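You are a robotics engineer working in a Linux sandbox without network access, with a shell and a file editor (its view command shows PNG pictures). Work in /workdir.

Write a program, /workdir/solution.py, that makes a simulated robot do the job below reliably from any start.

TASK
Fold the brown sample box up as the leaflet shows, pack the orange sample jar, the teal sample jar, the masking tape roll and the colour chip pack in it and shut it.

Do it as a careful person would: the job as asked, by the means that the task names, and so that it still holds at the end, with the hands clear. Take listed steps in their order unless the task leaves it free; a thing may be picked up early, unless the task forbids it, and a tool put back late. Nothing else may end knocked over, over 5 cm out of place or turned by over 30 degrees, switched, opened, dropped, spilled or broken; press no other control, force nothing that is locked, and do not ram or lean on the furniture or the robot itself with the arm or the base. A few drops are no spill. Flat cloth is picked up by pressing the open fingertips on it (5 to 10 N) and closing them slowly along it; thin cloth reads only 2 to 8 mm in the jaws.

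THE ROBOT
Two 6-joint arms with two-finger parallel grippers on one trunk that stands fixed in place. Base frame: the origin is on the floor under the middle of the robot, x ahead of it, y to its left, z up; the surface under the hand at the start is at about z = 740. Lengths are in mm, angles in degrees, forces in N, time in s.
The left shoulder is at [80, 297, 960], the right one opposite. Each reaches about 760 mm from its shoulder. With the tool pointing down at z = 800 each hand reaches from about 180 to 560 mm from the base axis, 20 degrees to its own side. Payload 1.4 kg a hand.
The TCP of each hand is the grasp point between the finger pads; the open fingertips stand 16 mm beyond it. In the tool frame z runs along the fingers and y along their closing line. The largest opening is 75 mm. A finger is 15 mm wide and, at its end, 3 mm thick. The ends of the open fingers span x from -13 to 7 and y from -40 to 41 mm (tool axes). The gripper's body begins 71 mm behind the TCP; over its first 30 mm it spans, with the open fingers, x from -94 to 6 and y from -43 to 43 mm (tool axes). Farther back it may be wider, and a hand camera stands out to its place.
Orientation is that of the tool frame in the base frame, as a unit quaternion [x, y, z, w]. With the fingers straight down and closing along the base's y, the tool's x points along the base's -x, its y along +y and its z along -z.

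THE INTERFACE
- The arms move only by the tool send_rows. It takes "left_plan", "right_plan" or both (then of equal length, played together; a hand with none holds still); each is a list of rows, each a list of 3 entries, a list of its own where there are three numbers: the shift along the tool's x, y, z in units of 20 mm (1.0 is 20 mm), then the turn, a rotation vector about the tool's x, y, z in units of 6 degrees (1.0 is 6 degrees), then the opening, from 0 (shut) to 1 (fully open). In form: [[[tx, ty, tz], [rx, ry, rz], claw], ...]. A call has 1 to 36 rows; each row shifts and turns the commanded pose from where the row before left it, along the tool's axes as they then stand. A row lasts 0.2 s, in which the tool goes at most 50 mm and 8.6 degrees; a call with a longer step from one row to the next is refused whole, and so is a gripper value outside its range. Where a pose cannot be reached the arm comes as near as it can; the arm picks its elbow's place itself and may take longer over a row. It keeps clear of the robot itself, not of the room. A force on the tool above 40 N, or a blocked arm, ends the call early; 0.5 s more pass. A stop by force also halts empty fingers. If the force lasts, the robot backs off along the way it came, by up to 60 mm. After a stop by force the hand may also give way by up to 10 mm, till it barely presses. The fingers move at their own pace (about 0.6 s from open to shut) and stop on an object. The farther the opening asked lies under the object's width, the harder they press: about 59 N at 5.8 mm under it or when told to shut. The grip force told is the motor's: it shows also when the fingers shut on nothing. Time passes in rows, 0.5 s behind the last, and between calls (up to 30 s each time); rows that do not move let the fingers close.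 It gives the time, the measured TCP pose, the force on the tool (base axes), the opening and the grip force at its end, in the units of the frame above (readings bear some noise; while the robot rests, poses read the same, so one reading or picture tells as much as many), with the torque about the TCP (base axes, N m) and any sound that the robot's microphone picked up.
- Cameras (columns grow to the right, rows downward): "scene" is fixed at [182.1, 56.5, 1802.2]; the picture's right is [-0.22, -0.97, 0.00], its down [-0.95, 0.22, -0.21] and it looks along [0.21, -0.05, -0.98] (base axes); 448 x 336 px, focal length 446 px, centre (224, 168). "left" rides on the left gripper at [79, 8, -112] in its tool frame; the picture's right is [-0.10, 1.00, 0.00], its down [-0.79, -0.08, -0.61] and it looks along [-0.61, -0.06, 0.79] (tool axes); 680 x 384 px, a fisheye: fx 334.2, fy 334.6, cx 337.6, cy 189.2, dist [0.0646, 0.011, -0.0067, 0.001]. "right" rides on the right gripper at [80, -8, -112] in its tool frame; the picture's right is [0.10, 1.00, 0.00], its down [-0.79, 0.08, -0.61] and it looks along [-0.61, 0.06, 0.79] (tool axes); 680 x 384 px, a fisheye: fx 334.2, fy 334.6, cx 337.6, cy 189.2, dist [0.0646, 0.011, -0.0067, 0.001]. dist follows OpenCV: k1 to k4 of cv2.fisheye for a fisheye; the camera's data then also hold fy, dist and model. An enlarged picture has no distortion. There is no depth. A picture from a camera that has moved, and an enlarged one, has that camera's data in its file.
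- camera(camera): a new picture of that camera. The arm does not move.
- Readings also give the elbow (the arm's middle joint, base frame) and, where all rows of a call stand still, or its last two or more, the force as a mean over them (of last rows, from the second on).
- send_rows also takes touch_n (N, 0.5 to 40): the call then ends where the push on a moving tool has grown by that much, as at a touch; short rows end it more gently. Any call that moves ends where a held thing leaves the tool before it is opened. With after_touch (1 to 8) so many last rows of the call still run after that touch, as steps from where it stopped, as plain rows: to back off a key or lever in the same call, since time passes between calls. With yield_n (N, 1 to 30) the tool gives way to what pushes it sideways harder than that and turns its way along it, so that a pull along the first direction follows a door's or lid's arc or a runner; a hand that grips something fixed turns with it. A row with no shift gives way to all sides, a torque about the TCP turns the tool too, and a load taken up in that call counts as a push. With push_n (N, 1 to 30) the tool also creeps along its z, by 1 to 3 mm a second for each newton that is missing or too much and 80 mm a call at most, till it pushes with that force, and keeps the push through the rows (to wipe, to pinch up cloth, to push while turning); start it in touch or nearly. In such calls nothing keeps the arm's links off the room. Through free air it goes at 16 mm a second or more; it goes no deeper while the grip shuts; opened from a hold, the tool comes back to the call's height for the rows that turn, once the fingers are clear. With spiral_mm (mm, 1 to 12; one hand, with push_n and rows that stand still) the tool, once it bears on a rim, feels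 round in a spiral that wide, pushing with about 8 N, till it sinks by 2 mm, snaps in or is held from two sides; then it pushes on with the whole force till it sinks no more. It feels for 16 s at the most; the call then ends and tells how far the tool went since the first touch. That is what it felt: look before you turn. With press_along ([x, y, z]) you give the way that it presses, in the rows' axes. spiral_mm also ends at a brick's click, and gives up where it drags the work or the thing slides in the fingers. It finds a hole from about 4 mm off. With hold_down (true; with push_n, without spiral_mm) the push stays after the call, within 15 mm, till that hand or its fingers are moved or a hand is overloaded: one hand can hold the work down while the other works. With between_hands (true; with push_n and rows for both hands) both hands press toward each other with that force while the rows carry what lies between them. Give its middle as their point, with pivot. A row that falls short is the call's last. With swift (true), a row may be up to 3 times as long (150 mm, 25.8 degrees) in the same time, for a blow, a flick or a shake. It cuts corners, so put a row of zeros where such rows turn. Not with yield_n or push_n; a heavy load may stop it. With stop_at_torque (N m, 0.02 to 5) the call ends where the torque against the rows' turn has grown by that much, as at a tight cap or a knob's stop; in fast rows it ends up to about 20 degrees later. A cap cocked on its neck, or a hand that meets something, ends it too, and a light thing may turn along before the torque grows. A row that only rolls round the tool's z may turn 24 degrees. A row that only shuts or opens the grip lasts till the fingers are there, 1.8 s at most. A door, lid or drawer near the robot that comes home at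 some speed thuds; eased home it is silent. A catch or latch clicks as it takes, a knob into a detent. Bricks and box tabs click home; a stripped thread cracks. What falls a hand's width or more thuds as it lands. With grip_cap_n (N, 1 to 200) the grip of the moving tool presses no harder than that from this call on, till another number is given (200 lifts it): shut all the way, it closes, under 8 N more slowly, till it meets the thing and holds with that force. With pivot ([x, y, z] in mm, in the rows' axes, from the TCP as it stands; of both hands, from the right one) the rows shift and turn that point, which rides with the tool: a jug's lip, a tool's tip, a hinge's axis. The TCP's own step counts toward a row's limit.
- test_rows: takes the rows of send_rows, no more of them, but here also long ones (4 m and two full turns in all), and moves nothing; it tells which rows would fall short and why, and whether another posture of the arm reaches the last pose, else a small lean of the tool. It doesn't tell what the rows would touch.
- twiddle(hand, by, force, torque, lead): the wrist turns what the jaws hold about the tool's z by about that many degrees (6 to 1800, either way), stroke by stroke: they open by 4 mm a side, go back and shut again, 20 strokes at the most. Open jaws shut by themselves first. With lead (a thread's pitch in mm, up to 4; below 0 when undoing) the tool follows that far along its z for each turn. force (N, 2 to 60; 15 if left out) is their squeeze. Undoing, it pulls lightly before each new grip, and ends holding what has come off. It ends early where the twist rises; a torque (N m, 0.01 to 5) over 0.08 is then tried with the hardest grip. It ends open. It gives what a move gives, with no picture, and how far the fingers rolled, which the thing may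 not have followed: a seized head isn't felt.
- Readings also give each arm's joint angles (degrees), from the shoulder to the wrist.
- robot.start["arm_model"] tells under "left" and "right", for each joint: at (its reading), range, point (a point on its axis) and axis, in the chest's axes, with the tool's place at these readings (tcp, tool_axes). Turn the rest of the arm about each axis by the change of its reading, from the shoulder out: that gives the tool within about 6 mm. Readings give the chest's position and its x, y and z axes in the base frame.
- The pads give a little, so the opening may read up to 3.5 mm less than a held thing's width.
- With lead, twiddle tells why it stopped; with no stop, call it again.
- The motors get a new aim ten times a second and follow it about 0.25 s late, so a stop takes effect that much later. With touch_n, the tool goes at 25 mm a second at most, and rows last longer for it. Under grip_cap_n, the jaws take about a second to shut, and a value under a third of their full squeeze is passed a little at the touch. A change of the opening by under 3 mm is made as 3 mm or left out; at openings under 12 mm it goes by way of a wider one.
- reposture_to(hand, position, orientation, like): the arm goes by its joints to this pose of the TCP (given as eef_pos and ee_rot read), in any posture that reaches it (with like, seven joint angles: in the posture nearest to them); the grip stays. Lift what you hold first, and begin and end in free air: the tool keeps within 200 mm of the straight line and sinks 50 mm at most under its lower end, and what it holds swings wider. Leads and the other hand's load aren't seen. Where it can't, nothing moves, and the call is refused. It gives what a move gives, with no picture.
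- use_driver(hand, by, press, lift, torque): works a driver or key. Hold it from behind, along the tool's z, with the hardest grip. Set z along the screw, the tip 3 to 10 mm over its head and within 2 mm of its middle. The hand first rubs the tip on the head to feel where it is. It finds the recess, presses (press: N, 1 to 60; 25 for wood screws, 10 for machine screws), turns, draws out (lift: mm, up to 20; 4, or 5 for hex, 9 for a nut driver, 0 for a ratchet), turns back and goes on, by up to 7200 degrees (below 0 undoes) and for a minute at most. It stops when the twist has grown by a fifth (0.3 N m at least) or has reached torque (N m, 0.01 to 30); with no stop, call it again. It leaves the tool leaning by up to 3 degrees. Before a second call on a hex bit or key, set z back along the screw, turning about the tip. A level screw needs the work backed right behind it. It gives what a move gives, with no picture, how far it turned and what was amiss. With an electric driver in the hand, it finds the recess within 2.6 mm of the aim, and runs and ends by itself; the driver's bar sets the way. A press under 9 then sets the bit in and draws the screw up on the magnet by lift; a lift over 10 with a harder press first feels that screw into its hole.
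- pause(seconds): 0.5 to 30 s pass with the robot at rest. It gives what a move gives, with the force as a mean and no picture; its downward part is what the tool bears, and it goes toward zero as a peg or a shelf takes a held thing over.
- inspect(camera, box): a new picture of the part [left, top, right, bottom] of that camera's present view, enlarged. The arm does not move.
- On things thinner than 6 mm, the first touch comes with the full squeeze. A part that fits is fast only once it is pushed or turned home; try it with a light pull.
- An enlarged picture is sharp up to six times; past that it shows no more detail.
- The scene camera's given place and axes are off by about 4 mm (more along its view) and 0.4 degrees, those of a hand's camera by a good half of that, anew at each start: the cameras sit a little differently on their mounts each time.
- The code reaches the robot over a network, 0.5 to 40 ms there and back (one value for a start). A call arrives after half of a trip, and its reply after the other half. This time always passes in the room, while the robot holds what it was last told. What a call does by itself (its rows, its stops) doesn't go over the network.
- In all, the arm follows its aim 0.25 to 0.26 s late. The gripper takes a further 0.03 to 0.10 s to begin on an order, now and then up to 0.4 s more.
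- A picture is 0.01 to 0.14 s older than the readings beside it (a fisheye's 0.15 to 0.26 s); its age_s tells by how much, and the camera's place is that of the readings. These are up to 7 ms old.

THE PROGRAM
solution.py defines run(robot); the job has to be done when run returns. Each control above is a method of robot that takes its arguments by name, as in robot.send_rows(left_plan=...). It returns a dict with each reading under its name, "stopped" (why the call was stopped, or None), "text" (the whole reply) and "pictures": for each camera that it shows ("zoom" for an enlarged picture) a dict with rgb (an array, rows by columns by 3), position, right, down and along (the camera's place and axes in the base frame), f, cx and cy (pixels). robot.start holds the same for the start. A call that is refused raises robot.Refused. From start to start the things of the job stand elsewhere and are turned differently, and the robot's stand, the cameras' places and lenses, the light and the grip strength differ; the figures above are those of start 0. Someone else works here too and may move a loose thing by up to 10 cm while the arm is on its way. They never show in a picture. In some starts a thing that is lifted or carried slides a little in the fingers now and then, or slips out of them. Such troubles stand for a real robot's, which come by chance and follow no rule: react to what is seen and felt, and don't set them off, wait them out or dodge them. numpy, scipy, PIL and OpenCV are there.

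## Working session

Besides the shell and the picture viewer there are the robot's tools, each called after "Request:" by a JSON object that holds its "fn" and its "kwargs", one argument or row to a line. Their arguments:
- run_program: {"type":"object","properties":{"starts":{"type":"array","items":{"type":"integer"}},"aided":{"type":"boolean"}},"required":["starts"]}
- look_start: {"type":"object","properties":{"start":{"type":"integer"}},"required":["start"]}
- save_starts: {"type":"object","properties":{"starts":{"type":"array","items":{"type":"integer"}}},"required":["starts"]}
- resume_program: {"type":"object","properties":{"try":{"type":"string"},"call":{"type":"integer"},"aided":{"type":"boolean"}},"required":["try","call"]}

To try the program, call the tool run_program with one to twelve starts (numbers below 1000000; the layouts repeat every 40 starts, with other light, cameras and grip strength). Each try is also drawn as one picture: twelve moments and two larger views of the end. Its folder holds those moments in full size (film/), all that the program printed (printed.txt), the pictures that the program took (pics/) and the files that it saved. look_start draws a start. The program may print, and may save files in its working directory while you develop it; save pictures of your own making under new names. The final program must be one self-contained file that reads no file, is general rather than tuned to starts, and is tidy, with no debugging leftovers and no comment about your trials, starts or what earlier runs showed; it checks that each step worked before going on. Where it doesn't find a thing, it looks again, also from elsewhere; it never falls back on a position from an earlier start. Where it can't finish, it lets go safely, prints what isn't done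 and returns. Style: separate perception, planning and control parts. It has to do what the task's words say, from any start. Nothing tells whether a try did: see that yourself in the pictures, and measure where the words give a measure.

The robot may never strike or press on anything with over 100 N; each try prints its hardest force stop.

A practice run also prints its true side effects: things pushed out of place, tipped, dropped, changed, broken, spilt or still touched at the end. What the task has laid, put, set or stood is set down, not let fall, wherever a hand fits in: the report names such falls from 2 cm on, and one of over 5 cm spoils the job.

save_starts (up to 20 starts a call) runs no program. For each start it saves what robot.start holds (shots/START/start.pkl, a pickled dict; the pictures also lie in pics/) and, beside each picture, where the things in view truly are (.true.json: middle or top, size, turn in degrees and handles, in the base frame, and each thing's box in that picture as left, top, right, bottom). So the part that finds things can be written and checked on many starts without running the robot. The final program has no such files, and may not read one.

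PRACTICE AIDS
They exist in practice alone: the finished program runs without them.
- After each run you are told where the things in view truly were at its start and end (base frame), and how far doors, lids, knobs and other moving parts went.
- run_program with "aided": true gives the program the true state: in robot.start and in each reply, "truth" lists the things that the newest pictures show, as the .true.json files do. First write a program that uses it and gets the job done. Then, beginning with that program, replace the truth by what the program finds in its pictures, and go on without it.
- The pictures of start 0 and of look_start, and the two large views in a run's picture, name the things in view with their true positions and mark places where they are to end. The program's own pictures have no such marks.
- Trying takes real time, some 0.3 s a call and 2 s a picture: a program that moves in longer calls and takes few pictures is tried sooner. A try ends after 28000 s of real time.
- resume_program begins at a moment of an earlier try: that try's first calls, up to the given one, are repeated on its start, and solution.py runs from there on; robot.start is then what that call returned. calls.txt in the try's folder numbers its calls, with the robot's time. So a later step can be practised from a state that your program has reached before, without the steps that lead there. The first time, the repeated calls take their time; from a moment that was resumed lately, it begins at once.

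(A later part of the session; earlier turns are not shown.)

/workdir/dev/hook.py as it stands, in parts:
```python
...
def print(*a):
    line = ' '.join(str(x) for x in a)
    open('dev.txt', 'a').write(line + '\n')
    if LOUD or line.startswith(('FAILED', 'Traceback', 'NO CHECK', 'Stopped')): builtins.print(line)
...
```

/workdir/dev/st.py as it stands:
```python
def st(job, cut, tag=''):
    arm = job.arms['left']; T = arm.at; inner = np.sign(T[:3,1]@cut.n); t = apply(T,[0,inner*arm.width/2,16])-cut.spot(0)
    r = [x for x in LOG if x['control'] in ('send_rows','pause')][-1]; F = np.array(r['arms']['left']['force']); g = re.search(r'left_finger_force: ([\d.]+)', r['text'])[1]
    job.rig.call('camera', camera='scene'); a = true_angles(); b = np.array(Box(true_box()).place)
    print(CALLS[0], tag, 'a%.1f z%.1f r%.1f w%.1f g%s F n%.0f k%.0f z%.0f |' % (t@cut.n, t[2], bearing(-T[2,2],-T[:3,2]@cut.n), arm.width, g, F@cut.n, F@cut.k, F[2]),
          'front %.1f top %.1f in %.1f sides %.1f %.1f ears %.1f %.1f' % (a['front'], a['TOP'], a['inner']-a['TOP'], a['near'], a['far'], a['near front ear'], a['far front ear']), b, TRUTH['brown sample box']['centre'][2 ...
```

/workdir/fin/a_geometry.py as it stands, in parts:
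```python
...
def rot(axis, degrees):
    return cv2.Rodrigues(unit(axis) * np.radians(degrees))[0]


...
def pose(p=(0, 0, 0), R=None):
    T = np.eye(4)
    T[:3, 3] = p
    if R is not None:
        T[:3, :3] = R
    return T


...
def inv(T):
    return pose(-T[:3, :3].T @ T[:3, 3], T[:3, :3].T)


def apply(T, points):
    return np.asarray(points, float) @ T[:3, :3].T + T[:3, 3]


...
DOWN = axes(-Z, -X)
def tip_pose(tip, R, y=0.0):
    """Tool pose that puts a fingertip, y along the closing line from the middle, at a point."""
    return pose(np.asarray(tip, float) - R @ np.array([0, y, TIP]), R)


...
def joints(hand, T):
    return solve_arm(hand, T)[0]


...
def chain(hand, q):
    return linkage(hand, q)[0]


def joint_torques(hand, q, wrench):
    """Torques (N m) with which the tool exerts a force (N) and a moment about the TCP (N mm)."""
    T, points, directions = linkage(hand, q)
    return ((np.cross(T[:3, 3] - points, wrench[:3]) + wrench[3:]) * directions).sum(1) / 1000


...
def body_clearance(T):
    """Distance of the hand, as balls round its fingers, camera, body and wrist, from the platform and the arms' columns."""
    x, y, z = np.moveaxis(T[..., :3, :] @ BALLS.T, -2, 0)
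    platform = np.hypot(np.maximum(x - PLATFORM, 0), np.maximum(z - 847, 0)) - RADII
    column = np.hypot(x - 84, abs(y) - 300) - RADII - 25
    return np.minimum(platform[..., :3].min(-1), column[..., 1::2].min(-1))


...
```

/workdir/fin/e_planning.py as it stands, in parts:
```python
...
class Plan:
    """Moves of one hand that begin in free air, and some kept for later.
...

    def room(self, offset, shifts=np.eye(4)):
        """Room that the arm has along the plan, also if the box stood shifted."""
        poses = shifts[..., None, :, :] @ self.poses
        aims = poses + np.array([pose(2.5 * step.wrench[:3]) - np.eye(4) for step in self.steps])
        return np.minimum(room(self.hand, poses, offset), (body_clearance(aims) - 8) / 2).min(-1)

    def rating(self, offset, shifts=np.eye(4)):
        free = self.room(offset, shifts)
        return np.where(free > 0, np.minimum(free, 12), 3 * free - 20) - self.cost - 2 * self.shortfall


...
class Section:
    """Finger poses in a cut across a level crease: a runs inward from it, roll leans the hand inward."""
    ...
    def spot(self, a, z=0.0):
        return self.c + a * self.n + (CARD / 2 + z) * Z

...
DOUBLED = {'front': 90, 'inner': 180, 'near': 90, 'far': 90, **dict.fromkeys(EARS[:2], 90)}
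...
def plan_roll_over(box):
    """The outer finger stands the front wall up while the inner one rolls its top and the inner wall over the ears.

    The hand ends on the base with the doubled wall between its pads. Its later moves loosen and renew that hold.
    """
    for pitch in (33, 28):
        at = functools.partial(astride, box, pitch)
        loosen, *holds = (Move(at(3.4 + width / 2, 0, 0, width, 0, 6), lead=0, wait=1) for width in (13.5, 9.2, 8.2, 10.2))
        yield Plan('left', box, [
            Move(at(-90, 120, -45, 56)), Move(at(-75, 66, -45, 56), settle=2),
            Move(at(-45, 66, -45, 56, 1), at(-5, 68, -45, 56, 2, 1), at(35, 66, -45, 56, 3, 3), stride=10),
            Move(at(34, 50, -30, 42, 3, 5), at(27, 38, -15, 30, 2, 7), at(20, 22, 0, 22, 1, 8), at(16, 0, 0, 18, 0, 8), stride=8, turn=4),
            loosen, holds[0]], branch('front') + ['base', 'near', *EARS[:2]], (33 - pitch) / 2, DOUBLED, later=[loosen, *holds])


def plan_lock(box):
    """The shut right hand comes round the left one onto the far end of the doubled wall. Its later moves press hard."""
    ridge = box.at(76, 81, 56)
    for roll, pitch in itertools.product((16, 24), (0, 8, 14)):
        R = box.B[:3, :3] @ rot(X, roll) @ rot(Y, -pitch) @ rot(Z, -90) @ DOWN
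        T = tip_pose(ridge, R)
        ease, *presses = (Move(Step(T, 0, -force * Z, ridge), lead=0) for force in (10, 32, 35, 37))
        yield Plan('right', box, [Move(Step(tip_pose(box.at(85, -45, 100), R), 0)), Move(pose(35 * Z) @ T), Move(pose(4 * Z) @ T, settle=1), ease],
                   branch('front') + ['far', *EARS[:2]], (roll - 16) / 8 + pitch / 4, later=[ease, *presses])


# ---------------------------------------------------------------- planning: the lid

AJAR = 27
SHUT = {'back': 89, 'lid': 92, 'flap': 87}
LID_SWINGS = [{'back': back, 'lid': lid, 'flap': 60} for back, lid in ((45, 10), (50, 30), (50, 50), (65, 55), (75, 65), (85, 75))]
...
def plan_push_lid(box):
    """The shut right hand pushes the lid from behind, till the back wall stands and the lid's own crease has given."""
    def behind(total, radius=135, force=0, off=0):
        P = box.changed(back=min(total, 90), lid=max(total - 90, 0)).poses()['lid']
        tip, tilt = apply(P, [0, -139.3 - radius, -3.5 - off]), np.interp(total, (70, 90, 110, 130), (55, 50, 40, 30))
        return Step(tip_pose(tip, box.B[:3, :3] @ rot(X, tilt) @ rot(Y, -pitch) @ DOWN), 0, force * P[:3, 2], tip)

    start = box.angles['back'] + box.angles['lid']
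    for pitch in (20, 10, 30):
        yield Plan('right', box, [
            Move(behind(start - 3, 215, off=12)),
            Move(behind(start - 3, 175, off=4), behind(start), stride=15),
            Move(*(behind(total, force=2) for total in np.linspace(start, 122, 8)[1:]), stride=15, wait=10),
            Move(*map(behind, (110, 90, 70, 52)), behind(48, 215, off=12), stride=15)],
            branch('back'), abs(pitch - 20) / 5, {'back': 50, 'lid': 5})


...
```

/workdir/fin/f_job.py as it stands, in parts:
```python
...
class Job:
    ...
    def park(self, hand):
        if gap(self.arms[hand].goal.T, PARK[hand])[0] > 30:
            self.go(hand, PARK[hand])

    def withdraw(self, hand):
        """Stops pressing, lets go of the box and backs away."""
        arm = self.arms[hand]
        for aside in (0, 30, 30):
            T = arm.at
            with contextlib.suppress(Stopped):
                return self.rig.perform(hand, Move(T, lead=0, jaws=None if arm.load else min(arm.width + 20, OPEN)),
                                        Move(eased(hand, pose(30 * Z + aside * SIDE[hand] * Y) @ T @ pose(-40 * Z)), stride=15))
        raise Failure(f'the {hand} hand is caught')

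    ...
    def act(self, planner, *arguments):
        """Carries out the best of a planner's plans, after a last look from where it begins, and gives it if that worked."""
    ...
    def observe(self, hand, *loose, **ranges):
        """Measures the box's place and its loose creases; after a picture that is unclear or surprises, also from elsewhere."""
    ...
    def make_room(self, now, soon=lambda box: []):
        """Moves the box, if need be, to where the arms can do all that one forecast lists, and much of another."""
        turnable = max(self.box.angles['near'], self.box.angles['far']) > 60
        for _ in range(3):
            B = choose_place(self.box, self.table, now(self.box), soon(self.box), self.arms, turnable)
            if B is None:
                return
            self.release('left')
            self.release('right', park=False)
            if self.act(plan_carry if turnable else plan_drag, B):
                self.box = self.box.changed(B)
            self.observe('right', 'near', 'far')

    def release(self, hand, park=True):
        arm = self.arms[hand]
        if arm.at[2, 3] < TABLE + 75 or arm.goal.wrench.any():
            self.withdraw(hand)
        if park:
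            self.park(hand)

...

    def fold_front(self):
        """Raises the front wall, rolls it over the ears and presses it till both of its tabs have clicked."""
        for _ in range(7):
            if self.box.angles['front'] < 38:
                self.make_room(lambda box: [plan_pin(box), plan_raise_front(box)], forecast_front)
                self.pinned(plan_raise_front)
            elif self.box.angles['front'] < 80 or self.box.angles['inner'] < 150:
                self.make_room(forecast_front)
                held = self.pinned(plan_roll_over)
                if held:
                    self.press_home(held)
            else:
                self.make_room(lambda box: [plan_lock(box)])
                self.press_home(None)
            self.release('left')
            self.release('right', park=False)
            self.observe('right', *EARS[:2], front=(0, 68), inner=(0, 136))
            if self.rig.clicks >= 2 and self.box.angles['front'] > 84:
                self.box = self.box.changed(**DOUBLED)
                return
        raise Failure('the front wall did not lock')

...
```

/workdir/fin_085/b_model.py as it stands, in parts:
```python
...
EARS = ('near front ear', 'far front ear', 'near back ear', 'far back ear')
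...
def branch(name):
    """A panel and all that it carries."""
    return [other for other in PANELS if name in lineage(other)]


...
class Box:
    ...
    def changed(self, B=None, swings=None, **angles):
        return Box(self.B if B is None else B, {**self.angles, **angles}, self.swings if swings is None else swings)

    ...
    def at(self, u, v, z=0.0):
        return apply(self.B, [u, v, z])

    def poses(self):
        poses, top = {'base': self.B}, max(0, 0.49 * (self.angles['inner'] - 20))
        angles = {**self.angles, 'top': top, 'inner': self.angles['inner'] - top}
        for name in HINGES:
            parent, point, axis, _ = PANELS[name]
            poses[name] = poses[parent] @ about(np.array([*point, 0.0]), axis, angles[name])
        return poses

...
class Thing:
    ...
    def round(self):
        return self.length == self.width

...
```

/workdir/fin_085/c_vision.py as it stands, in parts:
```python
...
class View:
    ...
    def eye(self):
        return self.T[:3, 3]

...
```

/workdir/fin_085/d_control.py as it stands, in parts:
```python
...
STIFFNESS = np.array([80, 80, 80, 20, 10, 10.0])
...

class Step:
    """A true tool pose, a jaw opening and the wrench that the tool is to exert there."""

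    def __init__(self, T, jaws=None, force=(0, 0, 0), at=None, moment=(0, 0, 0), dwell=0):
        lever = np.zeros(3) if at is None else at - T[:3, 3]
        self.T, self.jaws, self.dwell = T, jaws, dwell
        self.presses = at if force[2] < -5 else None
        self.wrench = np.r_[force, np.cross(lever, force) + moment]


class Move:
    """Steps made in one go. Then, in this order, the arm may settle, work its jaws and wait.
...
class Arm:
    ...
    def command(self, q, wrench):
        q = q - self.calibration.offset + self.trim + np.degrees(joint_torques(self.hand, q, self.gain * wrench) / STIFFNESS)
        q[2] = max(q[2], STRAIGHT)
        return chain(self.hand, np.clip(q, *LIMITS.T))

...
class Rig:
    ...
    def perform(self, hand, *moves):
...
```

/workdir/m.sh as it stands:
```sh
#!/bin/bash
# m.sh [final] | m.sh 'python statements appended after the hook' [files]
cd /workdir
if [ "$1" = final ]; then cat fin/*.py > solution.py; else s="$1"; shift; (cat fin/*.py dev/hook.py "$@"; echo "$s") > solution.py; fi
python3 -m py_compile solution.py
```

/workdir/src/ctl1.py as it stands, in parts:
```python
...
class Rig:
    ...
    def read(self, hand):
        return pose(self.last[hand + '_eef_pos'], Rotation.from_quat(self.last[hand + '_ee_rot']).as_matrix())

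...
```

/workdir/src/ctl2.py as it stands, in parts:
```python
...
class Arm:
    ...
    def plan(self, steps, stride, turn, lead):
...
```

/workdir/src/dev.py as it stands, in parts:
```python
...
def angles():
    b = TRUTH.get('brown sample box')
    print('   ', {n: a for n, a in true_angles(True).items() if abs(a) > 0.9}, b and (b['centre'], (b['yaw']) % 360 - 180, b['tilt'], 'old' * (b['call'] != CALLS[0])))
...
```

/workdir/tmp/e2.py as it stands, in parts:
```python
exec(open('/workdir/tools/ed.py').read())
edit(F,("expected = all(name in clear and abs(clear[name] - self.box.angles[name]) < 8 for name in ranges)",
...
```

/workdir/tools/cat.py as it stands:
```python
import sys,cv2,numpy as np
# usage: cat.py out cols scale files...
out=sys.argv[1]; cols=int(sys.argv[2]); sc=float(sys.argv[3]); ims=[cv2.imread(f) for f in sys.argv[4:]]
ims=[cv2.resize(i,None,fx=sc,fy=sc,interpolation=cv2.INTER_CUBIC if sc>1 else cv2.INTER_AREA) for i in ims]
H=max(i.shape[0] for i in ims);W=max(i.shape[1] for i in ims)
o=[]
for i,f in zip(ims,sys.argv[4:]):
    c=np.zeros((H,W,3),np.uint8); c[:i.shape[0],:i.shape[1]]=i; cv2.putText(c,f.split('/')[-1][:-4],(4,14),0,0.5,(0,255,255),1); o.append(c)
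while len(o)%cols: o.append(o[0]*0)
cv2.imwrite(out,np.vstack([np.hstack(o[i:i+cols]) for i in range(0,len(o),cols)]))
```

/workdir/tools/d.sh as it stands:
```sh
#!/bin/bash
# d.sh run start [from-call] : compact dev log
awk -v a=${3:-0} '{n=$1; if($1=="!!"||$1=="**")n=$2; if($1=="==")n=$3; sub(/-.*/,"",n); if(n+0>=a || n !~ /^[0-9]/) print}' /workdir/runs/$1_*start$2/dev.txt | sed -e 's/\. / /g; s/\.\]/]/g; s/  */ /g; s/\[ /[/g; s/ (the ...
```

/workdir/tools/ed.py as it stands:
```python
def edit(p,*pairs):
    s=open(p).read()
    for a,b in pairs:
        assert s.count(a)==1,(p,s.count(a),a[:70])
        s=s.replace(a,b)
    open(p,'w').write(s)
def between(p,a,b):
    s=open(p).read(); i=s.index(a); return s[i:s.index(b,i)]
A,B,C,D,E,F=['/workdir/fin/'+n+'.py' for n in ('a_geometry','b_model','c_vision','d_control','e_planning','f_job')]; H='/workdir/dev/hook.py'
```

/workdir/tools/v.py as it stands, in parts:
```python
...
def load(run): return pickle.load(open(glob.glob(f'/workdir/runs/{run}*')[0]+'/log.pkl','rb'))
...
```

```bash
cd /workdir; W=170 tools/d.sh 085 33 868 | grep -v heldleft | cut -c1-160 | head -120
```

```text
table edge 195.0 right -525.0 tray [443.2 232.7] [183.4 216.6] [448.0, 223.0, 747.0]
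== CK 868 t 1681 next fold_flap real 1791
== CK 869 t 1682 next raise_lid real 1792
869-878 carry [430 -120 5] room 41 cost 0 al 0.90/132 [2 4 -0.1 -0.3] 
881 see 0.95 [436 -124 3] err [0 6 0] near 89/90 far 91/90
886 see 0.92 [439 -124 4] err [3 6 1] 
886-894 hold room 14 cost 0 al 0.94/316 [-2.4 -1.9 -0.6 -0.1] 
897 see 0.97 [434 -130 4] err [-2 4 1] lid -1/0 flap 59/58 back 1/-0
897-909 lift_lid room 12 cost 2 al 0.92/208 [-2.6 1.3 -5.9 -0 ] 
912 see 0.94 [435 -133 3] err [-1 1 1] back 34/-0 lid -1/-0 flap 58/58
 !! 918 the left forearm leant on something, up to 6 N
912-920 push_lid room 11 cost 2 al 0.96/76 [-2.1 5.6 -1 -0.2] 
927 see 0.89 [438 -127 5] err [-1 5 1] back 42/42 lid 12/12 flap 55/11?
== CK 928 t 1814 next pack real 1976
932 thing orange 0.98 [383 253] [-8 7.5] 0 uv [-23 383]
932 thing teal s 0.97 [406 181] [-6.5 8.5] 0 uv [-7 310]
932 thing maskin 0.61 [470 276] [-7 6] 0 uv [65 399]
932 thing colour 1.04 [491 205] [-8 8.5] 0 uv [80 327]
935 thing maskin 0.61 [470 276] [-7 6] 0 uv [65 399]
938 thing maskin 0.14 [580 -58] [102.9 -328 ] 0 uv [147 57]
941 thing maskin 0.94 [469 275] [-8 5.3] 0 uv [57 398]
944 thing maskin 0.99 [470 275] [-6.8 5.1] 0 uv [58 397]
945-956 carry [380 -90 5] room 22 cost 0 al 0.90/137 [5.7 -0.1 0.1 1.4] 
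959 see 0.83 [387 -94 6] err [-2 5 1] near 88/90 far 91/90
963 thing orange 0.85 [380 252] [-10.8 6.2] 0 uv [28 345]
969 did left rating 11 tilt 20 w 38.9
978 did left rating 11 tilt 20 w 50.8
969-978 place left 20 room 14 cost 1 al 0.71/159 [3.1 -3.2 0.1 -0.1] 
980 thing orange 0.95 [406 -144] [2.3 1.2] 0 uv [15 -52]
983 thing teal s 0.99 [404 180] [-7.8 7.2] 0 uv [45 271]
988 did left rating 10 tilt 32 w 38.9
998 did left rating 7 tilt 32 w 50.8
988-998 place left 32 room 13 cost 5 al 0.87/88 [3.3 -3.7 0.7 -1.1] 
1000 thing teal s 0.89 [344 -150] [-0.4 -2.2] 0 uv [-48 -52]
1003 thing maskin 1.00 [469 278] [-8 8.3] 0 uv [119 362]
1010 did left rating 11 tilt 10 w 52.6
1021 did left rating 7 tilt 10 w 64.6
1010-1021 place left -10 room 14 cost 5 al 0.88/167 [2.7 -0.7 -1.2 -0.4] 
1023 thing maskin 0.89 [420 -68] [-0.4 2.5] 0 uv [36 23]
1027 thing colour 1.03 [493 204] [-6.2 7.2] 0 uv [135 286]
1032 did left rating 12 tilt 0 w 35.1
1042 did left rating 11 tilt 0 w 48.1
1032-1042 place left 0 room 11 cost 0 al 0.87/206 [3.3 1.2 -0.4 -0.3] 
1044 thing colour 1.06 [350 -72] [0.1 4.8] 0 uv [-34 25]
== CK 1046 t 2042 next shut real 2187
1046-1055 backstop room 27 cost 0 al 0.75/185 [2.4 -4.1 -2.9 0.2] 
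1055-1064 lower_lid room 11 cost 0 al 0.59/114 [-5.8 -8.7 3.3 0.9] 
1070 see 0.75 [390 -97 5] err [1 2 1] lid 53/60 flap 54/11
 flap [89.5 135 ] true [99.7 146.7] L [-5.3 126.8 63.3] back 90
1073 see 0.68 [391 -97 5] err [2 2 1] lid 52/60 flap 53/11
 flap [89.9 136.8] true [98.9 148.3] L [-5.1 107.1 63.6] back 90
1076 see 0.70 [387 -99 5] err [-3 0 -0] lid 52/66? flap 34/12
 flap [91.7 151.6] true [91.5 150.3] L [-3.1 101.6 62.9] back 84
1079 see 0.61 [386 -117 5] err [-4 -17 -0] lid 54/51? flap 111/60
 flap [58.3 103.2] true [77.9 144.6] L [-0.1 108.9 56.7] back 88
1082 see 0.68 WEAK [365 -100 5] err [-25 0 0] lid 54/50 flap 84/60?
 flap [77.6 112.6] true [78 145.9] L [20.3 92.3 58.8] back 89
1085 see 0.66 WEAK [368 -100 5] err [-22 -1 0] lid 62/47? flap 99/58?
 flap [73.9 83.1] true [77.6 152.1] L [17.8 91.7 65.1] back 90
1088 see 0.74 [374 -97 6] err [-17 -0 1] lid 49/40 flap 90/74
 flap [70.3 120.7] true [61.3 157.6] L [12.3 73.5 68.6] back 90
1099 see 0.83 [389 -84 11] err [-1 6 1] back 48/58 lid 44/45 flap 80/-2?
1102 see+ 0.91 [389 -85 11] err [-1 5 1] back 48/49 lid 46/45 flap 87/-2?
1103-1112 backstop room 20 cost 0 al 0.82/177 [-0.3 -4.2 -2.6 -0.3] 
1112-1121 lower_lid room 22 cost 0 al 0.62/114 [2.4 6.8 5.8 -1.1] 
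1127 see 0.80 [390 -88 10] err [-0 3 1] lid 52/53 flap 110/-2
 flap [56.2 109.2] true [81 178] L [-2.9 126 64.1] back 90
1130 see 0.84 [389 -87 10] err [0 4 1] lid 53/53 flap 114/-2
 flap [53 107.9] true [81 178] L [-2.2 103.6 64 ] back 90
1133 see 0.83 [388 -87 10] err [-1 3 1] lid 53/53 flap 109/-2
 flap [56.8 108.5] true [80.6 178.5] L [-0.4 78.1 70.5] back 90
1144 see 0.87 [372 -78 7] err [-0 6 1] back 52/59 lid 59/59 flap 34/-22?
1147 see+ 0.91 [373 -80 7] err [1 4 1] back 53/53 lid 60/59 flap 66/-22
1148-1157 backstop room 17 cost 0 al 0.78/177 [-2 -2.8 -2.8 -0.2] 
1157-1166 lower_lid room 27 cost 0 al 0.83/114 [-5.4 2.9 -2.6 0.4] 
1172 see 0.83 [369 -83 7] err [-5 2 1] lid 70/78 flap 88/-22
 flap [83.7 67.3] true [103.1 125.2] L [-2.3 128 62.2] back 86
1175 see 0.85 [371 -82 7] err [-3 3 1] lid 74/78 flap 95/-22?
 flap [78.8 53.9] true [102.8 125.6] L [-2.9 104.9 64.2] back 86
1178 see 0.72 [372 -85 7] err [-3 3 1] lid 70/81 flap 88/-57?
 flap [83.1 67.8] true [85.4 131.5] L [-3.4 87.5 67.5] back 86
1181 see 0.84 [371 -86 7] err [-4 2 1] lid 65/81 flap 111/-77
 flap [63 78.3] true [69.7 133.6] L [-2.4 71.1 69.1] back 86
1192 see 0.83 [373 -78 8] err [-1 6 1] back 81/82 lid 59/59 flap 80/-27?
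1195 see+ 0.91 [374 -79 8] err [-0 5 1] back 81/82 lid 60/59 flap 104/-27
1196-1205 backstop room 17 cost 0 al 0.58/227 [-2.6 -3 -2.4 -0.4] 
1208 al 0.35/139 [1.8 5.4 3.5 -0.8]
1205-1208 lower_lid room 27 cost 0 al 0.35/139 [1.8 5.4 3.5 -0.8] STOPPED
1216 see 0.91 [373 -88 8] err [-2 6 1] back 49/49 lid 56/56 flap 83/-27?
1219 see+ 0.87 [375 -91 8] err [-0 3 1] back 49/49 lid 56/56 flap 84/-27?
1219 RAISED the lid would not stay shut
1223 see 0.37 WEAK [356 -27 -2] err [4 17 4] front 89/90? inner 180/179? back 46/58? lid 63/62? flap 82/-9? far 96/90 fw 89/88? ffe 90/90? fbe 86/88? near 83/90
1226 see 0.35 WEAK [451 -107 36] err [82 -96 1] front 89/90? inner 180/179? back 49/60? lid 56/62? flap 87/18? far 91/90? fw 89/87? ffe 90/90? fbe 86/100? near 
1232 see 0.27 WEAK [348 26 48] err [57 -44 2] front 82/90? inner 180/179? back 49/58? lid 56/62? flap 87/1? far 94/90? fw 89/86? ffe 83/90? fbe 86/97? near 85/9
1235 see 0.90 [288 74 46] err [-3 4 0] front 88/90 inner 180/179? back 53/54 lid 60/60 flap 90/1? far 93/90 fw 89/86? ffe 90/90? fbe 86/87? near 85/90 nw 91/92 
1235-1247 carry [370 -90 10] room 14 cost 9 al 0.78/155 [0.7 3 -2 -0 ] 
1250 see 0.57 [366 -82 9] err [-3 8 1] near 88/90 far 93/92
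1254 al 0.51/203 [-0.7 -5.9 -2.2 -0.5]
1257 see 0.59 [369 -86 8] err [0 4 0] 
1260 al 0.54/205 [-0.3 -0.5 -2.6 0.3]
1263 see 0.57 [369 -86 8] err [-0 4 0] 
1266 al 0.50/204 [-0.4 -0.3 -2.2 0.4]
1269 see 0.60 [369 -86 9] err [0 4 1] 
1251-1269 backstop room 14 cost 0 al 0.50/204 [-0.4 -0.3 -2.2 0.4] STOPPED
1273 see 0.88 [366 -82 9] err [-3 8 1] back 10/10 lid 47/49 flap 94/64
1276 see+ 0.93 [369 -86 9] err [-0 4 1] back 10/10 lid 48/49 flap 65/64
1277-1286 backstop room 13 cost 0 al 0.85/174 [-1.4 -2.8 -2.5 -0.1] 
 !! 1294 row 3 (right): force at 43 N
1286-1298 lower_lid room 23 cost 2 al 0.88/109 [-6.4 0.4 -2.1 0.3] STOPPED
1308 see 0.92 [397 -75 25] err [-3 8 1] back 17/39 lid 48/51 flap 87/64?
1311 see+ 0.93 [399 -77 26] err [-1 6 2] back 16/16 lid 51/51 flap 92/64?
1311-1323 carry [400 -90 5] room 28 cost 0 al 0.97/130 [1.3 0.6 0.4 -0.6] 
1326 see 0.91 [401 -91 4] err [-1 6 1] near 88/90 far 93/91
1327-1336 backstop room 37 cost 0 al 0.73/175 [-3.8 -2.3 -0.5 -0 ] 
 !! 1344 row 3 (right): force at 47 N
1336-1348 lower_lid room 17 cost 0 al 0.62/110 [-4.8 1.5 -1.9 0.5] STOPPED
1358 see 0.93 [436 -72 22] err [-2 8 1] back 17/34 lid 50/52 flap 87/64?
1361 see+ 0.90 [439 -75 22] err [1 5 1] back 18/16 lid 50/52 flap 87/64?
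1361-1373 carry [440 -80 5] room 41 cost 0 al 0.95/132 [0.1 3.7 1 0.2] 
1376 see 0.96 [442 -78 5] err [-2 6 1] near 88/90 far 89/90
```

```bash
cd /workdir; python3 tools/cat.py tmp/s.png 3 1.3 shots/0/pics/*scene.png shots/10/pics/*scene.png shots/17/pics/*scene.png 2>&1 | tail -1; ls shots/0/pics; python3 - <<'E'
import json,glob
for s in range(40):
    f=glob.glob(f'/workdir/shots/{s}/pics/*scene*.true.json')[0]; d=json.load(open(f))
    d=d if isinstance(d,list) else d.get('things',d)
    o={t['name']:t for t in d}
    if s==0: print([ (k) for k in o if 'brown' not in k]); print([t for k,t in o.items() if 'shirt' in k or 'duster' in k])
    du=[t for k,t in o.items() if 'shirt' in k or 'duster' in k]
    b=o['brown sample box']
    if s in (0,10,17): print(s,b['centre'],b['yaw']-180,[(t['name'],t['centre'],t.get('size'),t.get('yaw')) for t in du])
E
```

```text
000_left.json
000_left.png
000_left.true.json
000_right.json
000_right.png
000_right.true.json
000_scene.json
000_scene.png
000_scene.true.json
['orange sample jar', 'teal sample jar', 'masking tape roll', 'colour chip pack', 'picking tray', 'folded teal t-shirt']
[{'name': 'folded teal t-shirt', 'centre': [418.0, 480.0, 750.0], 'size': [189.0, 229.0, 21.0], 'yaw': -91.0, 'tilt': 0, 'foot_top_z': [738.0, 762.0]}]
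0 [478.0, -85.0, 741.0] -335.0 [('folded teal t-shirt', [418.0, 480.0, 750.0], [189.0, 229.0, 21.0], -91.0)]
10 [484.0, -261.0, 741.0] -341.0 []
17 [404.0, -114.0, 741.0] -351.0 [('folded teal t-shirt', [368.0, 480.0, 750.0], [189.0, 229.0, 21.0], -91.0)]
```

View /workdir/tmp/s.png

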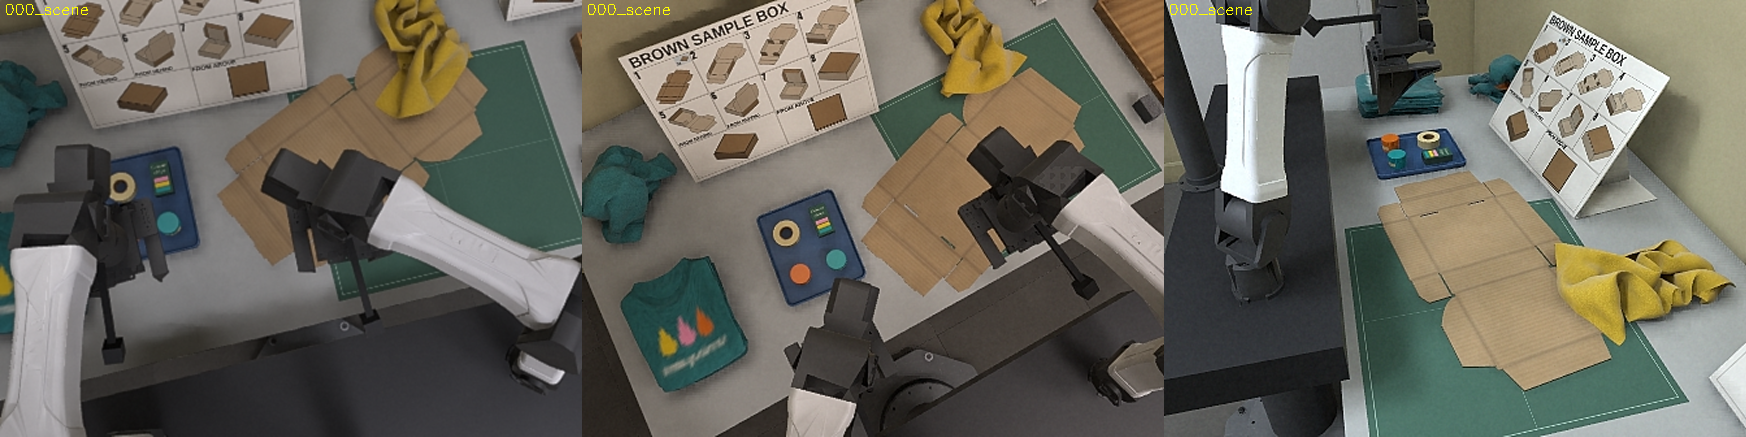

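```bash
cd /workdir; ls runs/085_start0 runs/085_start0/film; python3 tools/cat.py tmp/s.png 4 0.8 $(ls runs/085_start0/film/*.png | head -8); W=150 tools/d.sh 085 0 | grep -v heldleft | head -14; grep -n "class Table" -A62 fin/c_vision.py
```

```text
runs/085_start0:
calls.txt
ck_1023.3_491.pkl
ck_1131.8_545.pkl
ck_223.6_106.pkl
ck_323.5_159.pkl
ck_553.0_257.pkl
ck_554.0_258.pkl
ck_583.9_275.pkl
ck_799.6_372.pkl
dev.txt
film
film.png
fits.pkl
log.pkl
pics
printed.txt
solution.py
table.pkl

runs/085_start0/film:
00_0s.png
01_49s.png
02_101s.png
03_170s.png
04_274s.png
05_451s.png
06_618s.png
07_831s.png
08_1029s.png
09_1269s.png
10_1561s.png
11_1826s.png
16 cal right 5 [0.5 -0.6 0.7 -0.7 2.3 4 -2.2 -1.4 4.2 -0.1 -0.1 0.1] err [2.6 -0.8 -0.5]
table edge 200.0 right -535.0 tray [492.5 262.5] [195 175] [482.0, 263.0, 747.0]
19-30 drag [340 -90 25] room 24 cost 0 al 0.85/92 [1.3 0.6 1.5 0 ] 
33 see 0.95 [363 -81 33] err [-3 3 0] near -1/0 far -1/0
33-41 drag [330 -80 33] room 25 cost 0 al 0.76/117 [1.7 -2.3 1.6 -0.4] 
44 see 0.98 [338 -84 35] err [-1 1 -0] near -0/0 far -0/0
44-52 drag [320 -80 35] room 22 cost 0 al 0.77/118 [1.1 -0.1 1.3 -0.1] 
55 see 0.97 [323 -80 36] err [-2 2 -0] near 0/0 far -1/0
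76 cal right 12 [0.6 -0.3 0.5 -0.6 2.3 3.9 -2 -1.8 3.8 -0.3 -0.1 0.1] err [-0.1 1.3 -0 ]
89 flat 0.63 miss [-0.4 0.6 -0.8] [-0.2 0.1 -0 ] sd [0.4 0.3 0.7 0.3 0.4 0.2]
101 cal left 8 [0.6 0.1 0.6 -0.8 2.5 3.3 -0.5 0.4 3.6 -0.3 -0.1 -0.1] err [2.4 -0.6 -0.3]
105 see 0.79 [324 -79 36] err [-1 3 0] 
== CK 106 t 224 next fold_sides real 196
106-120 crease far room 28 cost 0 al 0.94/68 [2.6 2.3 1.3 -0.4] 
340:class Table:
341-    """The free part of the table: bounded by its front edge, the right edge of the mat, and the tray."""
342-
343-    def __init__(self, views):
344-        green = blue = False
345-        for view in views:
346-            red, yellow, light = view.chroma()
347-            steep = np.hypot(MAP_X[:, None] - view.eye[0], MAP_Y - view.eye[1]) < 2.2 * (view.eye[2] - TABLE)
348-            green |= steep & (top_map(view, (red < -0.22) & (yellow > 0.08) & (yellow < 0.5) & (light > 3.3)) > 0.5)
349-            blue |= steep & (top_map(view, (red < -0.22) & (yellow < -0.25) & (light > 3.0), TABLE + 8) > 0.5)
350-        green, blue = (ndimage.binary_opening(mask, np.ones((3, 3))) for mask in (green, blue))
351-        rows, columns = np.flatnonzero(green.sum(1) * GRID > 70), np.flatnonzero(green.sum(0) * GRID > 70)
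352-        i, j = np.nonzero(largest_patch(ndimage.binary_closing(blue, np.ones((5, 5)))))
353-        if min(len(rows), len(columns)) * GRID < 200 or len(i) * GRID ** 2 < 12000:
354-            raise Failure('the mat or the tray was not found')
355-        self.edge, self.right = MAP_X[rows[0]] - 30, MAP_Y[columns[0]]
356-        self.tray = cv2.boxPoints(cv2.minAreaRect(np.float32(np.c_[MAP_X[i], MAP_Y[j]]))).astype(float)
357-
358-    def trespass(self, points):
359-        """How far sets of points reach beyond the free part, at the back or toward the tray."""
360-        normals, offsets = panel_planes(self.tray)
361-        from_tray = (points[..., :2] @ normals[:4, :2].T - offsets[:4]).max(-1)
362-        return np.maximum(points[..., 0] - self.edge - 380, 28 - from_tray).max(-1)
363-
364-
365-PAINTS = {'orange': (0.62, 0.9, 0.17, 0.4), 'teal': (-0.95, 0.0, 0.35, 0.14), 'cream': (0.1, 0.32, 0.08, 0.13),
366-          'yellow': (0.15, 1.3, 0.16, 0.45), 'pink': (0.42, -0.13, 0.16, 0.16)}
367-
368-
369-def paint_map(paint, red, yellow, light):
370-    """How much a map shows of a paint on a top face, which is brighter than the sides next to it."""
371-    usual_red, usual_yellow, red_range, yellow_range = PAINTS[paint]
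372-    like = ramp(np.hypot((red - usual_red) / red_range, (yellow - usual_yellow) / yellow_range), 2, 1)
373-    brightest = ndimage.maximum_filter(blur(light * (like > 0.5), 1.5), 31)
374-    return like * ramp(light - brightest, -0.4, -0.15)
375-
376-
377-def pattern_kernel(pattern, paint, turn, step):
378-    """Weights with which one paint counts around the middle of a thing."""
379-    x, y = np.mgrid[-24:25, -24:25] * step
380-    a, b, r, kernel = x * cos(turn) + y * sin(turn), y * cos(turn) - x * sin(turn), np.hypot(x, y), 0
381-    for _, weight, shape in (part for part in pattern if part[0] == paint):
382-        if len(shape) == 2:
383-            depth = np.minimum(r - shape[0], shape[1] - r)
384-        else:
385-            depth = np.minimum(shape[1] / 2 - abs(a - shape[0]), shape[2] / 2 - abs(b))
386-        region = ramp(depth, -step / 2, step / 2)
387-        kernel = kernel + weight * region / region.sum()
388-    return kernel
389-
390-
391-def seek_thing(view, thing, box, middle, reach):
392-    """The best match of a thing's top within a reach of a point: its merit, up to 1, and the thing's pose."""
393-    step, floor = 1.5, TABLE + CARD
394-    span = (np.arange(3 * int(reach / 2.25 + 16)) + 0.5) * step - reach - 36
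395-    points = np.stack(np.broadcast_arrays(middle[0] + span[:, None], middle[1] + span, floor + thing.height), -1)
396-    pixels = view.project(points)
397-    unhidden = first_hit(box.poses(), view.eye, points[1::3, 1::3].reshape(-1, 3))[0] > 1
398-    free = sample(view.free, pixels) * unhidden.reshape(len(span) // 3, -1).repeat(3, 0).repeat(3, 1)
399-    chroma = [sample(image, pixels) for image in view.chroma()]
400-    maps = {part[0]: np.float32(paint_map(part[0], *chroma) * free + 0.25 * (1 - free)) for part in thing.pattern}
401-    found = []
402-    for turn in (0,) if thing.round else range(0, 360, 4):
```

View /workdir/tmp/s.png

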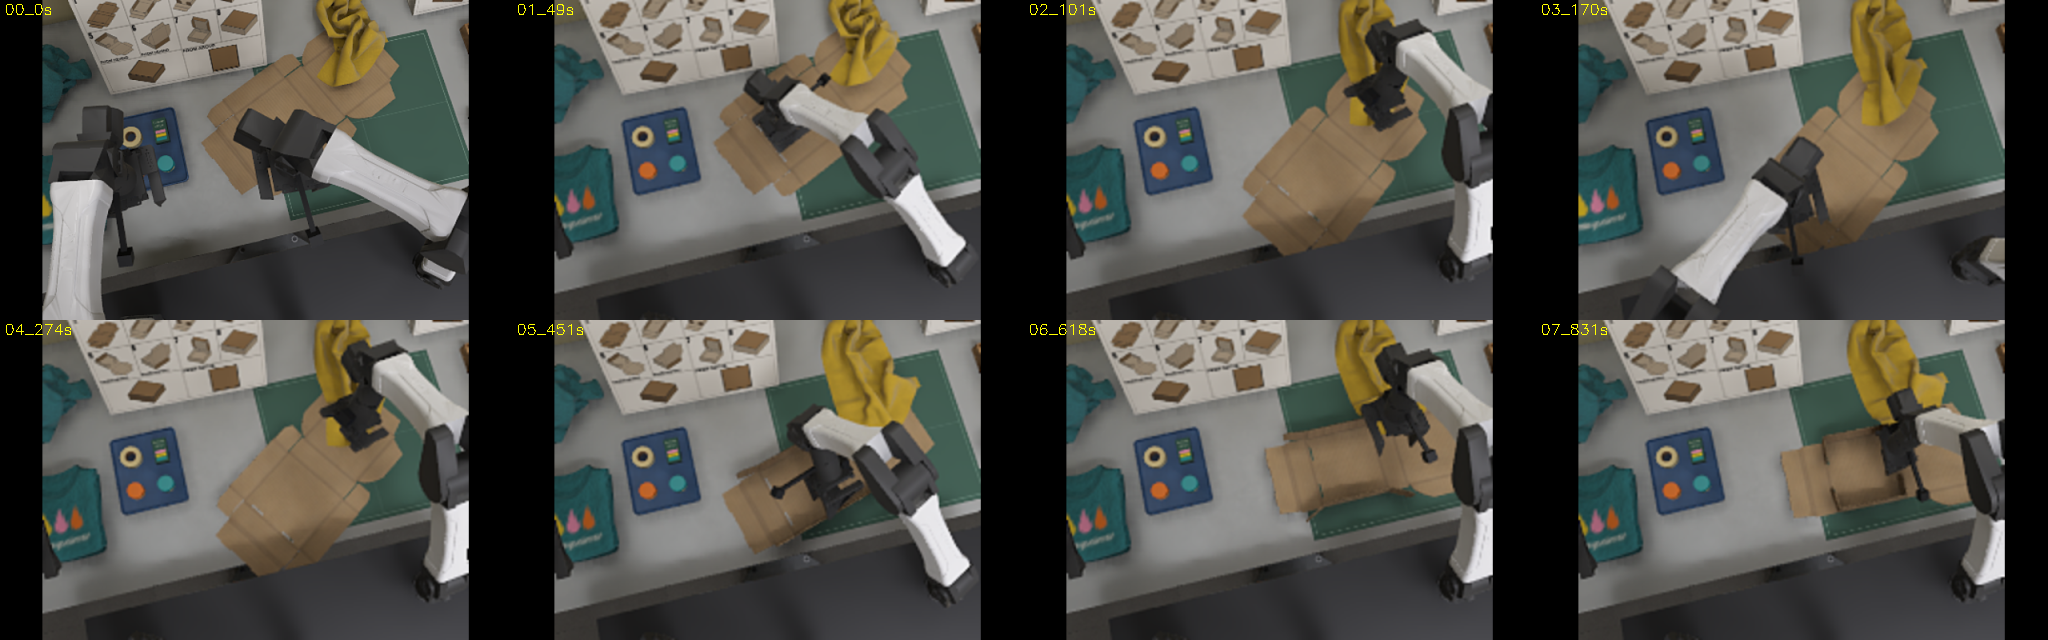

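```bash
cd /workdir; cat > tmp/e.py <<'E'
exec(open('tools/ed.py').read())
edit(D,("""class Step:
    \"\"\"A true tool pose""","""def give(hand, q, wrench):
    \"\"\"By how many degrees the joints yield when the tool exerts a wrench.\"\"\"
    return np.degrees(joint_torques(hand, q, wrench) / STIFFNESS)


class Step:
    \"\"\"A true tool pose"""),
("np.degrees(joint_torques(self.hand, q, self.gain * wrench) / STIFFNESS)","give(self.hand, q, self.gain * wrench)"))
edit(E,(between(E,"    def room(self, offset, shifts","    def rating(self"),'''    def room(self, offset, shifts=np.eye(4)):
        """Room that the arm has along the plan, also if the box stood shifted. Where it presses, it aims well beyond."""
        aims = self.poses.copy()
        for aim, step, q in zip(aims, self.steps, joints(self.hand, self.poses)):
            if np.linalg.norm(step.wrench[:3]) > 6:
                aim[:] = step.T @ inv(chain(self.hand, q)) @ chain(self.hand, q - offset + 1.15 * give(self.hand, q, step.wrench))
        shifts = shifts[..., None, :, :]
        return np.minimum(room(self.hand, shifts @ self.poses, offset), (body_clearance(shifts @ aims) - 8) / 2).min(-1)

'''),
(between(E,"            Move(at(-90, 120, -45, 56))","def plan_lock"),'''            Move(at(-90, 120, -45, 56)), Move(at(-75, 68, -45, 56), settle=2),
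            Move(at(-45, 68, -45, 56, 1), at(-5, 72, -45, 56, 2), at(35, 72, -45, 56, 3), stride=10),
            Move(at(34, 53, -30, 42, 3, 2), at(27, 40, -15, 30, 2, 2), at(20, 28, 0, 22, 1, 1), stride=8, turn=4),
            Move(at(11.5, 22, 0, 13, 0, 3), lead=0), Move(at(8, 22, 0, 9.2, 0, 5), lead=0, wait=1),
            Move(at(15, 22, 0, 18, 0, 8), lead=0), Move(at(15, 20, 0, 18, 0, 12), lead=0),
            loosen, holds[0]], branch('front') + ['base', 'near', *EARS[:2]], (33 - pitch) / 2, DOUBLED, later=[loosen, *holds])


'''),
("Move(at(3.4 + width / 2, 0, 0, width, 0, 6), lead=0, wait=1)","Move(at(3.4 + width / 2, 8, 0, width, 0, 4), lead=0, wait=1)"),
(between(E,"def plan_lock","# ---------------------------------------------------------------- planning: the lid"),'''def plan_lock(box):
    """The shut right hand comes round the left one onto the far end of the doubled wall.

    Its later moves press ever harder, and the last one takes it back the way it came.
    """
    ridge = box.at(76, 83, 56)
    for roll, pitch in itertools.product((6, 14, 22), (0, 8, 14)):
        R = box.B[:3, :3] @ rot(X, roll) @ rot(Y, -pitch) @ rot(Z, -90) @ DOWN
        T, aside = tip_pose(ridge, R), tip_pose(box.at(85, -45, 100), R)
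        ease, *presses = (Move(Step(T, 0, -force * Z, ridge), lead=0) for force in (10, 32, 35, 37))
        yield Plan('right', box, [Move(Step(aside, 0)), Move(pose(35 * Z) @ T), Move(pose(4 * Z) @ T, settle=1), ease],
                   branch('front') + ['far', *EARS[:2]], abs(roll - 14) / 8 + pitch / 4, later=[ease, *presses, Move(T, pose(35 * Z) @ T, aside)])


'''),
("np.linspace(start, 122, 8)","np.linspace(start, 106, 7)"),("(110, 90, 70, 52)","(90, 70, 52)"),("{'back': 50, 'lid': 5})","{'back': 48})"),
("till the back wall stands and the lid's own crease has given","till the back wall stands against the ears"))
edit(F,(between(F,"        with contextlib.suppress(Stopped):\n            for index in range(1, 4)","    def fold_front"),'''        if not lock:
            return
        with contextlib.suppress(Stopped):
            for index in range(1, 4):
                if held:
                    self.rig.perform('left', held.later[index])
                self.rig.perform('right', lock.later[index])
                if held:
                    self.rig.perform('left', held.later[0])
                if self.rig.clicks >= 2:
                    break
                self.rig.perform('right', lock.later[0])
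            self.rig.perform('right', lock.later[-1])

'''),
("""            self.release('left')
            self.release('right', park=False)
            self.observe('right', *EARS[:2], front=(0, 68), inner=(0, 136))
            if self.rig.clicks >= 2 and self.box.angles['front'] > 84:
                self.box = self.box.changed(**DOUBLED)
                return
""","""            self.release('right', park=False)
            self.release('left')
            if self.rig.clicks >= 2:
                self.box = self.box.changed(**DOUBLED)
                return self.observe('right')
            self.observe('right', *EARS[:2], front=(0, 68), inner=(0, 136))
"""))
E
python3 tmp/e.py; sed -n 1,339p fin/c_vision.py | grep -n "def \|^class " 
```

```text
5:def ramp(x, low, high):
9:def blur(image, sigma):
13:def sample(image, pixels):
18:class View:
21:    def __init__(self, picture, brown=None):
32:    def eye(self):
35:    def project(self, points):
43:    def stretch(self, t):
47:    def rays(self, pixels):
58:    def on_plane(self, pixels, z):
62:    def hide_hand(self, T, width):
74:    def hide(self, points, radius):
80:    def chroma(self):
85:    def card_colour(self, blank=None):
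96:def outline_samples(spacing=5.0):
116:def first_hit(poses, eye, points):
132:class Marks:
135:    def __init__(self, view, box, every=1):
162:    def jacobian(self):
178:def foreknowledge(loose, spread=LEVEL):
183:class Sight:
186:    def __init__(self, view):
196:    def response(self, marks, pixels, scale):
213:    def merit(self, marks, pixels, scale):
217:    def seek_place(self, box, reach, turn, scale):
231:    def seek_angles(self, box, ranges, earlier):
233:        def merit(angles):
244:    def locate(self, box, loose, ranges, earlier=()):
257:    def locate_flat(self, box, wide):
263:    def refine(self, box, loose=(), spread=LEVEL, radii=(8, 5, 3, 2)):
288:class Fit:
291:    def __init__(self, box, covariance, panels, found):
294:    def share(self, name=None):
299:    def spread(self, name):
304:    def firm(self):
313:def top_map(view, image, z=TABLE):
319:def find_blank(view):
335:def largest_patch(mask):
```

```bash
cd /workdir; cat > dev/x.py <<'E'
def EXTRA(job):
    def carry_out(plan):
        cut = Section(plan.box, 'front', 0, -1, 10)
        for i, m in enumerate(plan.moves):
            if i in (3,):
                for s in m.steps:
                    job.rig.perform('left', Move(s, stride=m.stride, turn=m.turn)); st(job, cut, i); a = job.arms['left']
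                    g = apply(s.T, [0, np.sign(s.T[:3,1]@cut.n)*a.width/2, 16]) - cut.spot(0); print('      goal a%.0f z%.0f' % (g@cut.n, g[2]), joints('left', a.at).round())
            else: job.rig.perform('left', m); st(job, cut, i)
        job.box = job.box.changed(**plan.outcome); return plan
    job.park('right'); job.observe('left'); job.park('left'); job.act(plan_pin)
    job.carry_out = carry_out
    job.act(plan_raise_front); del job.carry_out
E
./m.sh "STOP='none'" dev/st.py dev/x.py
```

```text
(no output)
```

Request:
{"fn": "resume_program", "kwargs": {
  "try": "085_start26",
  "call": 335,
  "aided": true
}}

```text
start 26: the program ran to its end; ended at 767 s after 48 calls; force stops 0; side effects: sample box is still touched; picture: runs/086_start26/film.png
truly, at the start (base frame, mm): brown sample box middle [404.0, -240.0, 741.0], turned 172.0 degrees; orange sample jar middle [439.0, 96.0, 759.0], turned -90.0 degrees; brown sample box inside top [403.0, -242.0, 743.0], turned 172.0 degrees; teal sample jar middle [438.0, 20.0, 759.0], turned -90.0 degrees; masking tape roll middle [529.0, 93.0, 753.0], turned 180.0 degrees; colour chip pack middle [528.0, 17.0, 753.0], turned -90.0 degrees; brown sample box right side middle [287.0, -224.0, 741.0], turned to 0.0 degrees (shut 90.0, open 0.0); brown sample box right front ear middle [302.0, -113.0, 741.0], turned to -0.0 degrees (shut 90.0, open 0.0); folded teal t-shirt middle [464.0, 328.0, 792.0], turned -90.0 degrees; brown sample box front wall middle [419.0, -128.0, 741.0], turned to -0.0 degrees (shut 90.0, open 0.0); brown sample box right back ear middle [272.0, -336.0, 741.0], turned to 0.0 degrees (shut 90.0, open 0.0); brown sample box wall top middle [423.0,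 -99.0, 741.0], turned to -0.0 degrees (shut 90.0, open 0.0); folded teal t-shirt middle [477.0, 327.0, 771.0], turned -89.0 degrees; brown sample box inner wall middle [427.0, -69.0, 741.0], turned to -0.0 degrees (shut 90.0, open 0.0); folded teal t-shirt middle [468.0, 330.0, 750.0], turned -91.0 degrees; brown sample box back wall middle [388.0, -353.0, 741.0], turned to -0.0 degrees (shut 90.0, open 0.0)
truly, at the end (base frame, mm): brown sample box middle [370.0, -318.0, 741.0], turned -174.0 degrees; orange sample jar middle [439.0, 96.0, 759.0], turned -90.0 degrees; brown sample box inside top [370.0, -319.0, 743.0], turned -174.0 degrees; teal sample jar middle [438.0, 20.0, 759.0], turned -90.0 degrees; masking tape roll middle [529.0, 93.0, 753.0], turned 180.0 degrees; colour chip pack middle [528.0, 17.0, 753.0], turned -90.0 degrees; brown sample box right back ear middle [317.0, -409.0, 768.0], turned to 87.1 degrees (shut 90.0, open 0.0); brown sample box back wall middle [382.0, -430.0, 741.0], turned to 0.0 degrees (shut 90.0, open 0.0); brown sample box left back ear middle [442.0, -396.0, 769.0], turned to 84.6 degrees (shut 90.0, open 0.0); brown sample box inner wall middle [353.0, -157.0, 782.0], turned to 20.4 degrees (shut 90.0, open 0.0); brown sample box right side middle [279.0, -328.0, 768.0], turned to 89.9 degrees (shut 90.0, open 0.0); brown sample box wall top middle [355.0, -180.0, 763.0], turned to 0.2 degrees (shut 90.0, open 0.0); brown sample box left side middle [462.0, -308.0, 768.0], turned to 88.3 degrees (shut 90.0, open 0.0); brown sample box front wall middle [358.0, -207.0, 752.0], turned to 22.1 degrees (shut 90.0, open 0.0); brown sample box right front ear middle [299.0, -241.0, 768.0], turned to 87.7 degrees (shut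 90.0, open 0.0); brown sample box left front ear middle [423.0, -227.0, 769.0], turned to 86.7 degrees (shut 90.0, open 0.0)
truly, parts that move: brown sample box right side turns from 90 (shut) to 0 (open) degrees: 0 at the start, 0 to 150.4 on the way, 89.9 at the end; brown sample box right front ear turns from 90 (shut) to 0 (open) degrees: -0 at the start, -42.9 to 147.3 on the way, 87.7 at the end; brown sample box front wall turns from 90 (shut) to 0 (open) degrees: -0 at the start, -0.2 to 50.3 on the way, 22.1 at the end; brown sample box right back ear turns from 90 (shut) to 0 (open) degrees: 0 at the start, -42.8 to 146.7 on the way, 87.1 at the end; brown sample box wall top turns from 90 (shut) to 0 (open) degrees: -0 at the start, -1 to 7.3 on the way, 0.2 at the end; brown sample box inner wall turns from 90 (shut) to 0 (open) degrees: -0 at the start, -0 to 42.5 on the way, 20.4 at the end; brown sample box back wall turns from 90 (shut) to 0 (open) degrees: -0 at the start, -1.2 to 0.7 on the way, 0 at the end; brown sample box right lid wing turns from 90 (shut) to 0 (open) degrees: 0 at the start, 0 to 0.4 on the way, 0.3 at the end
```

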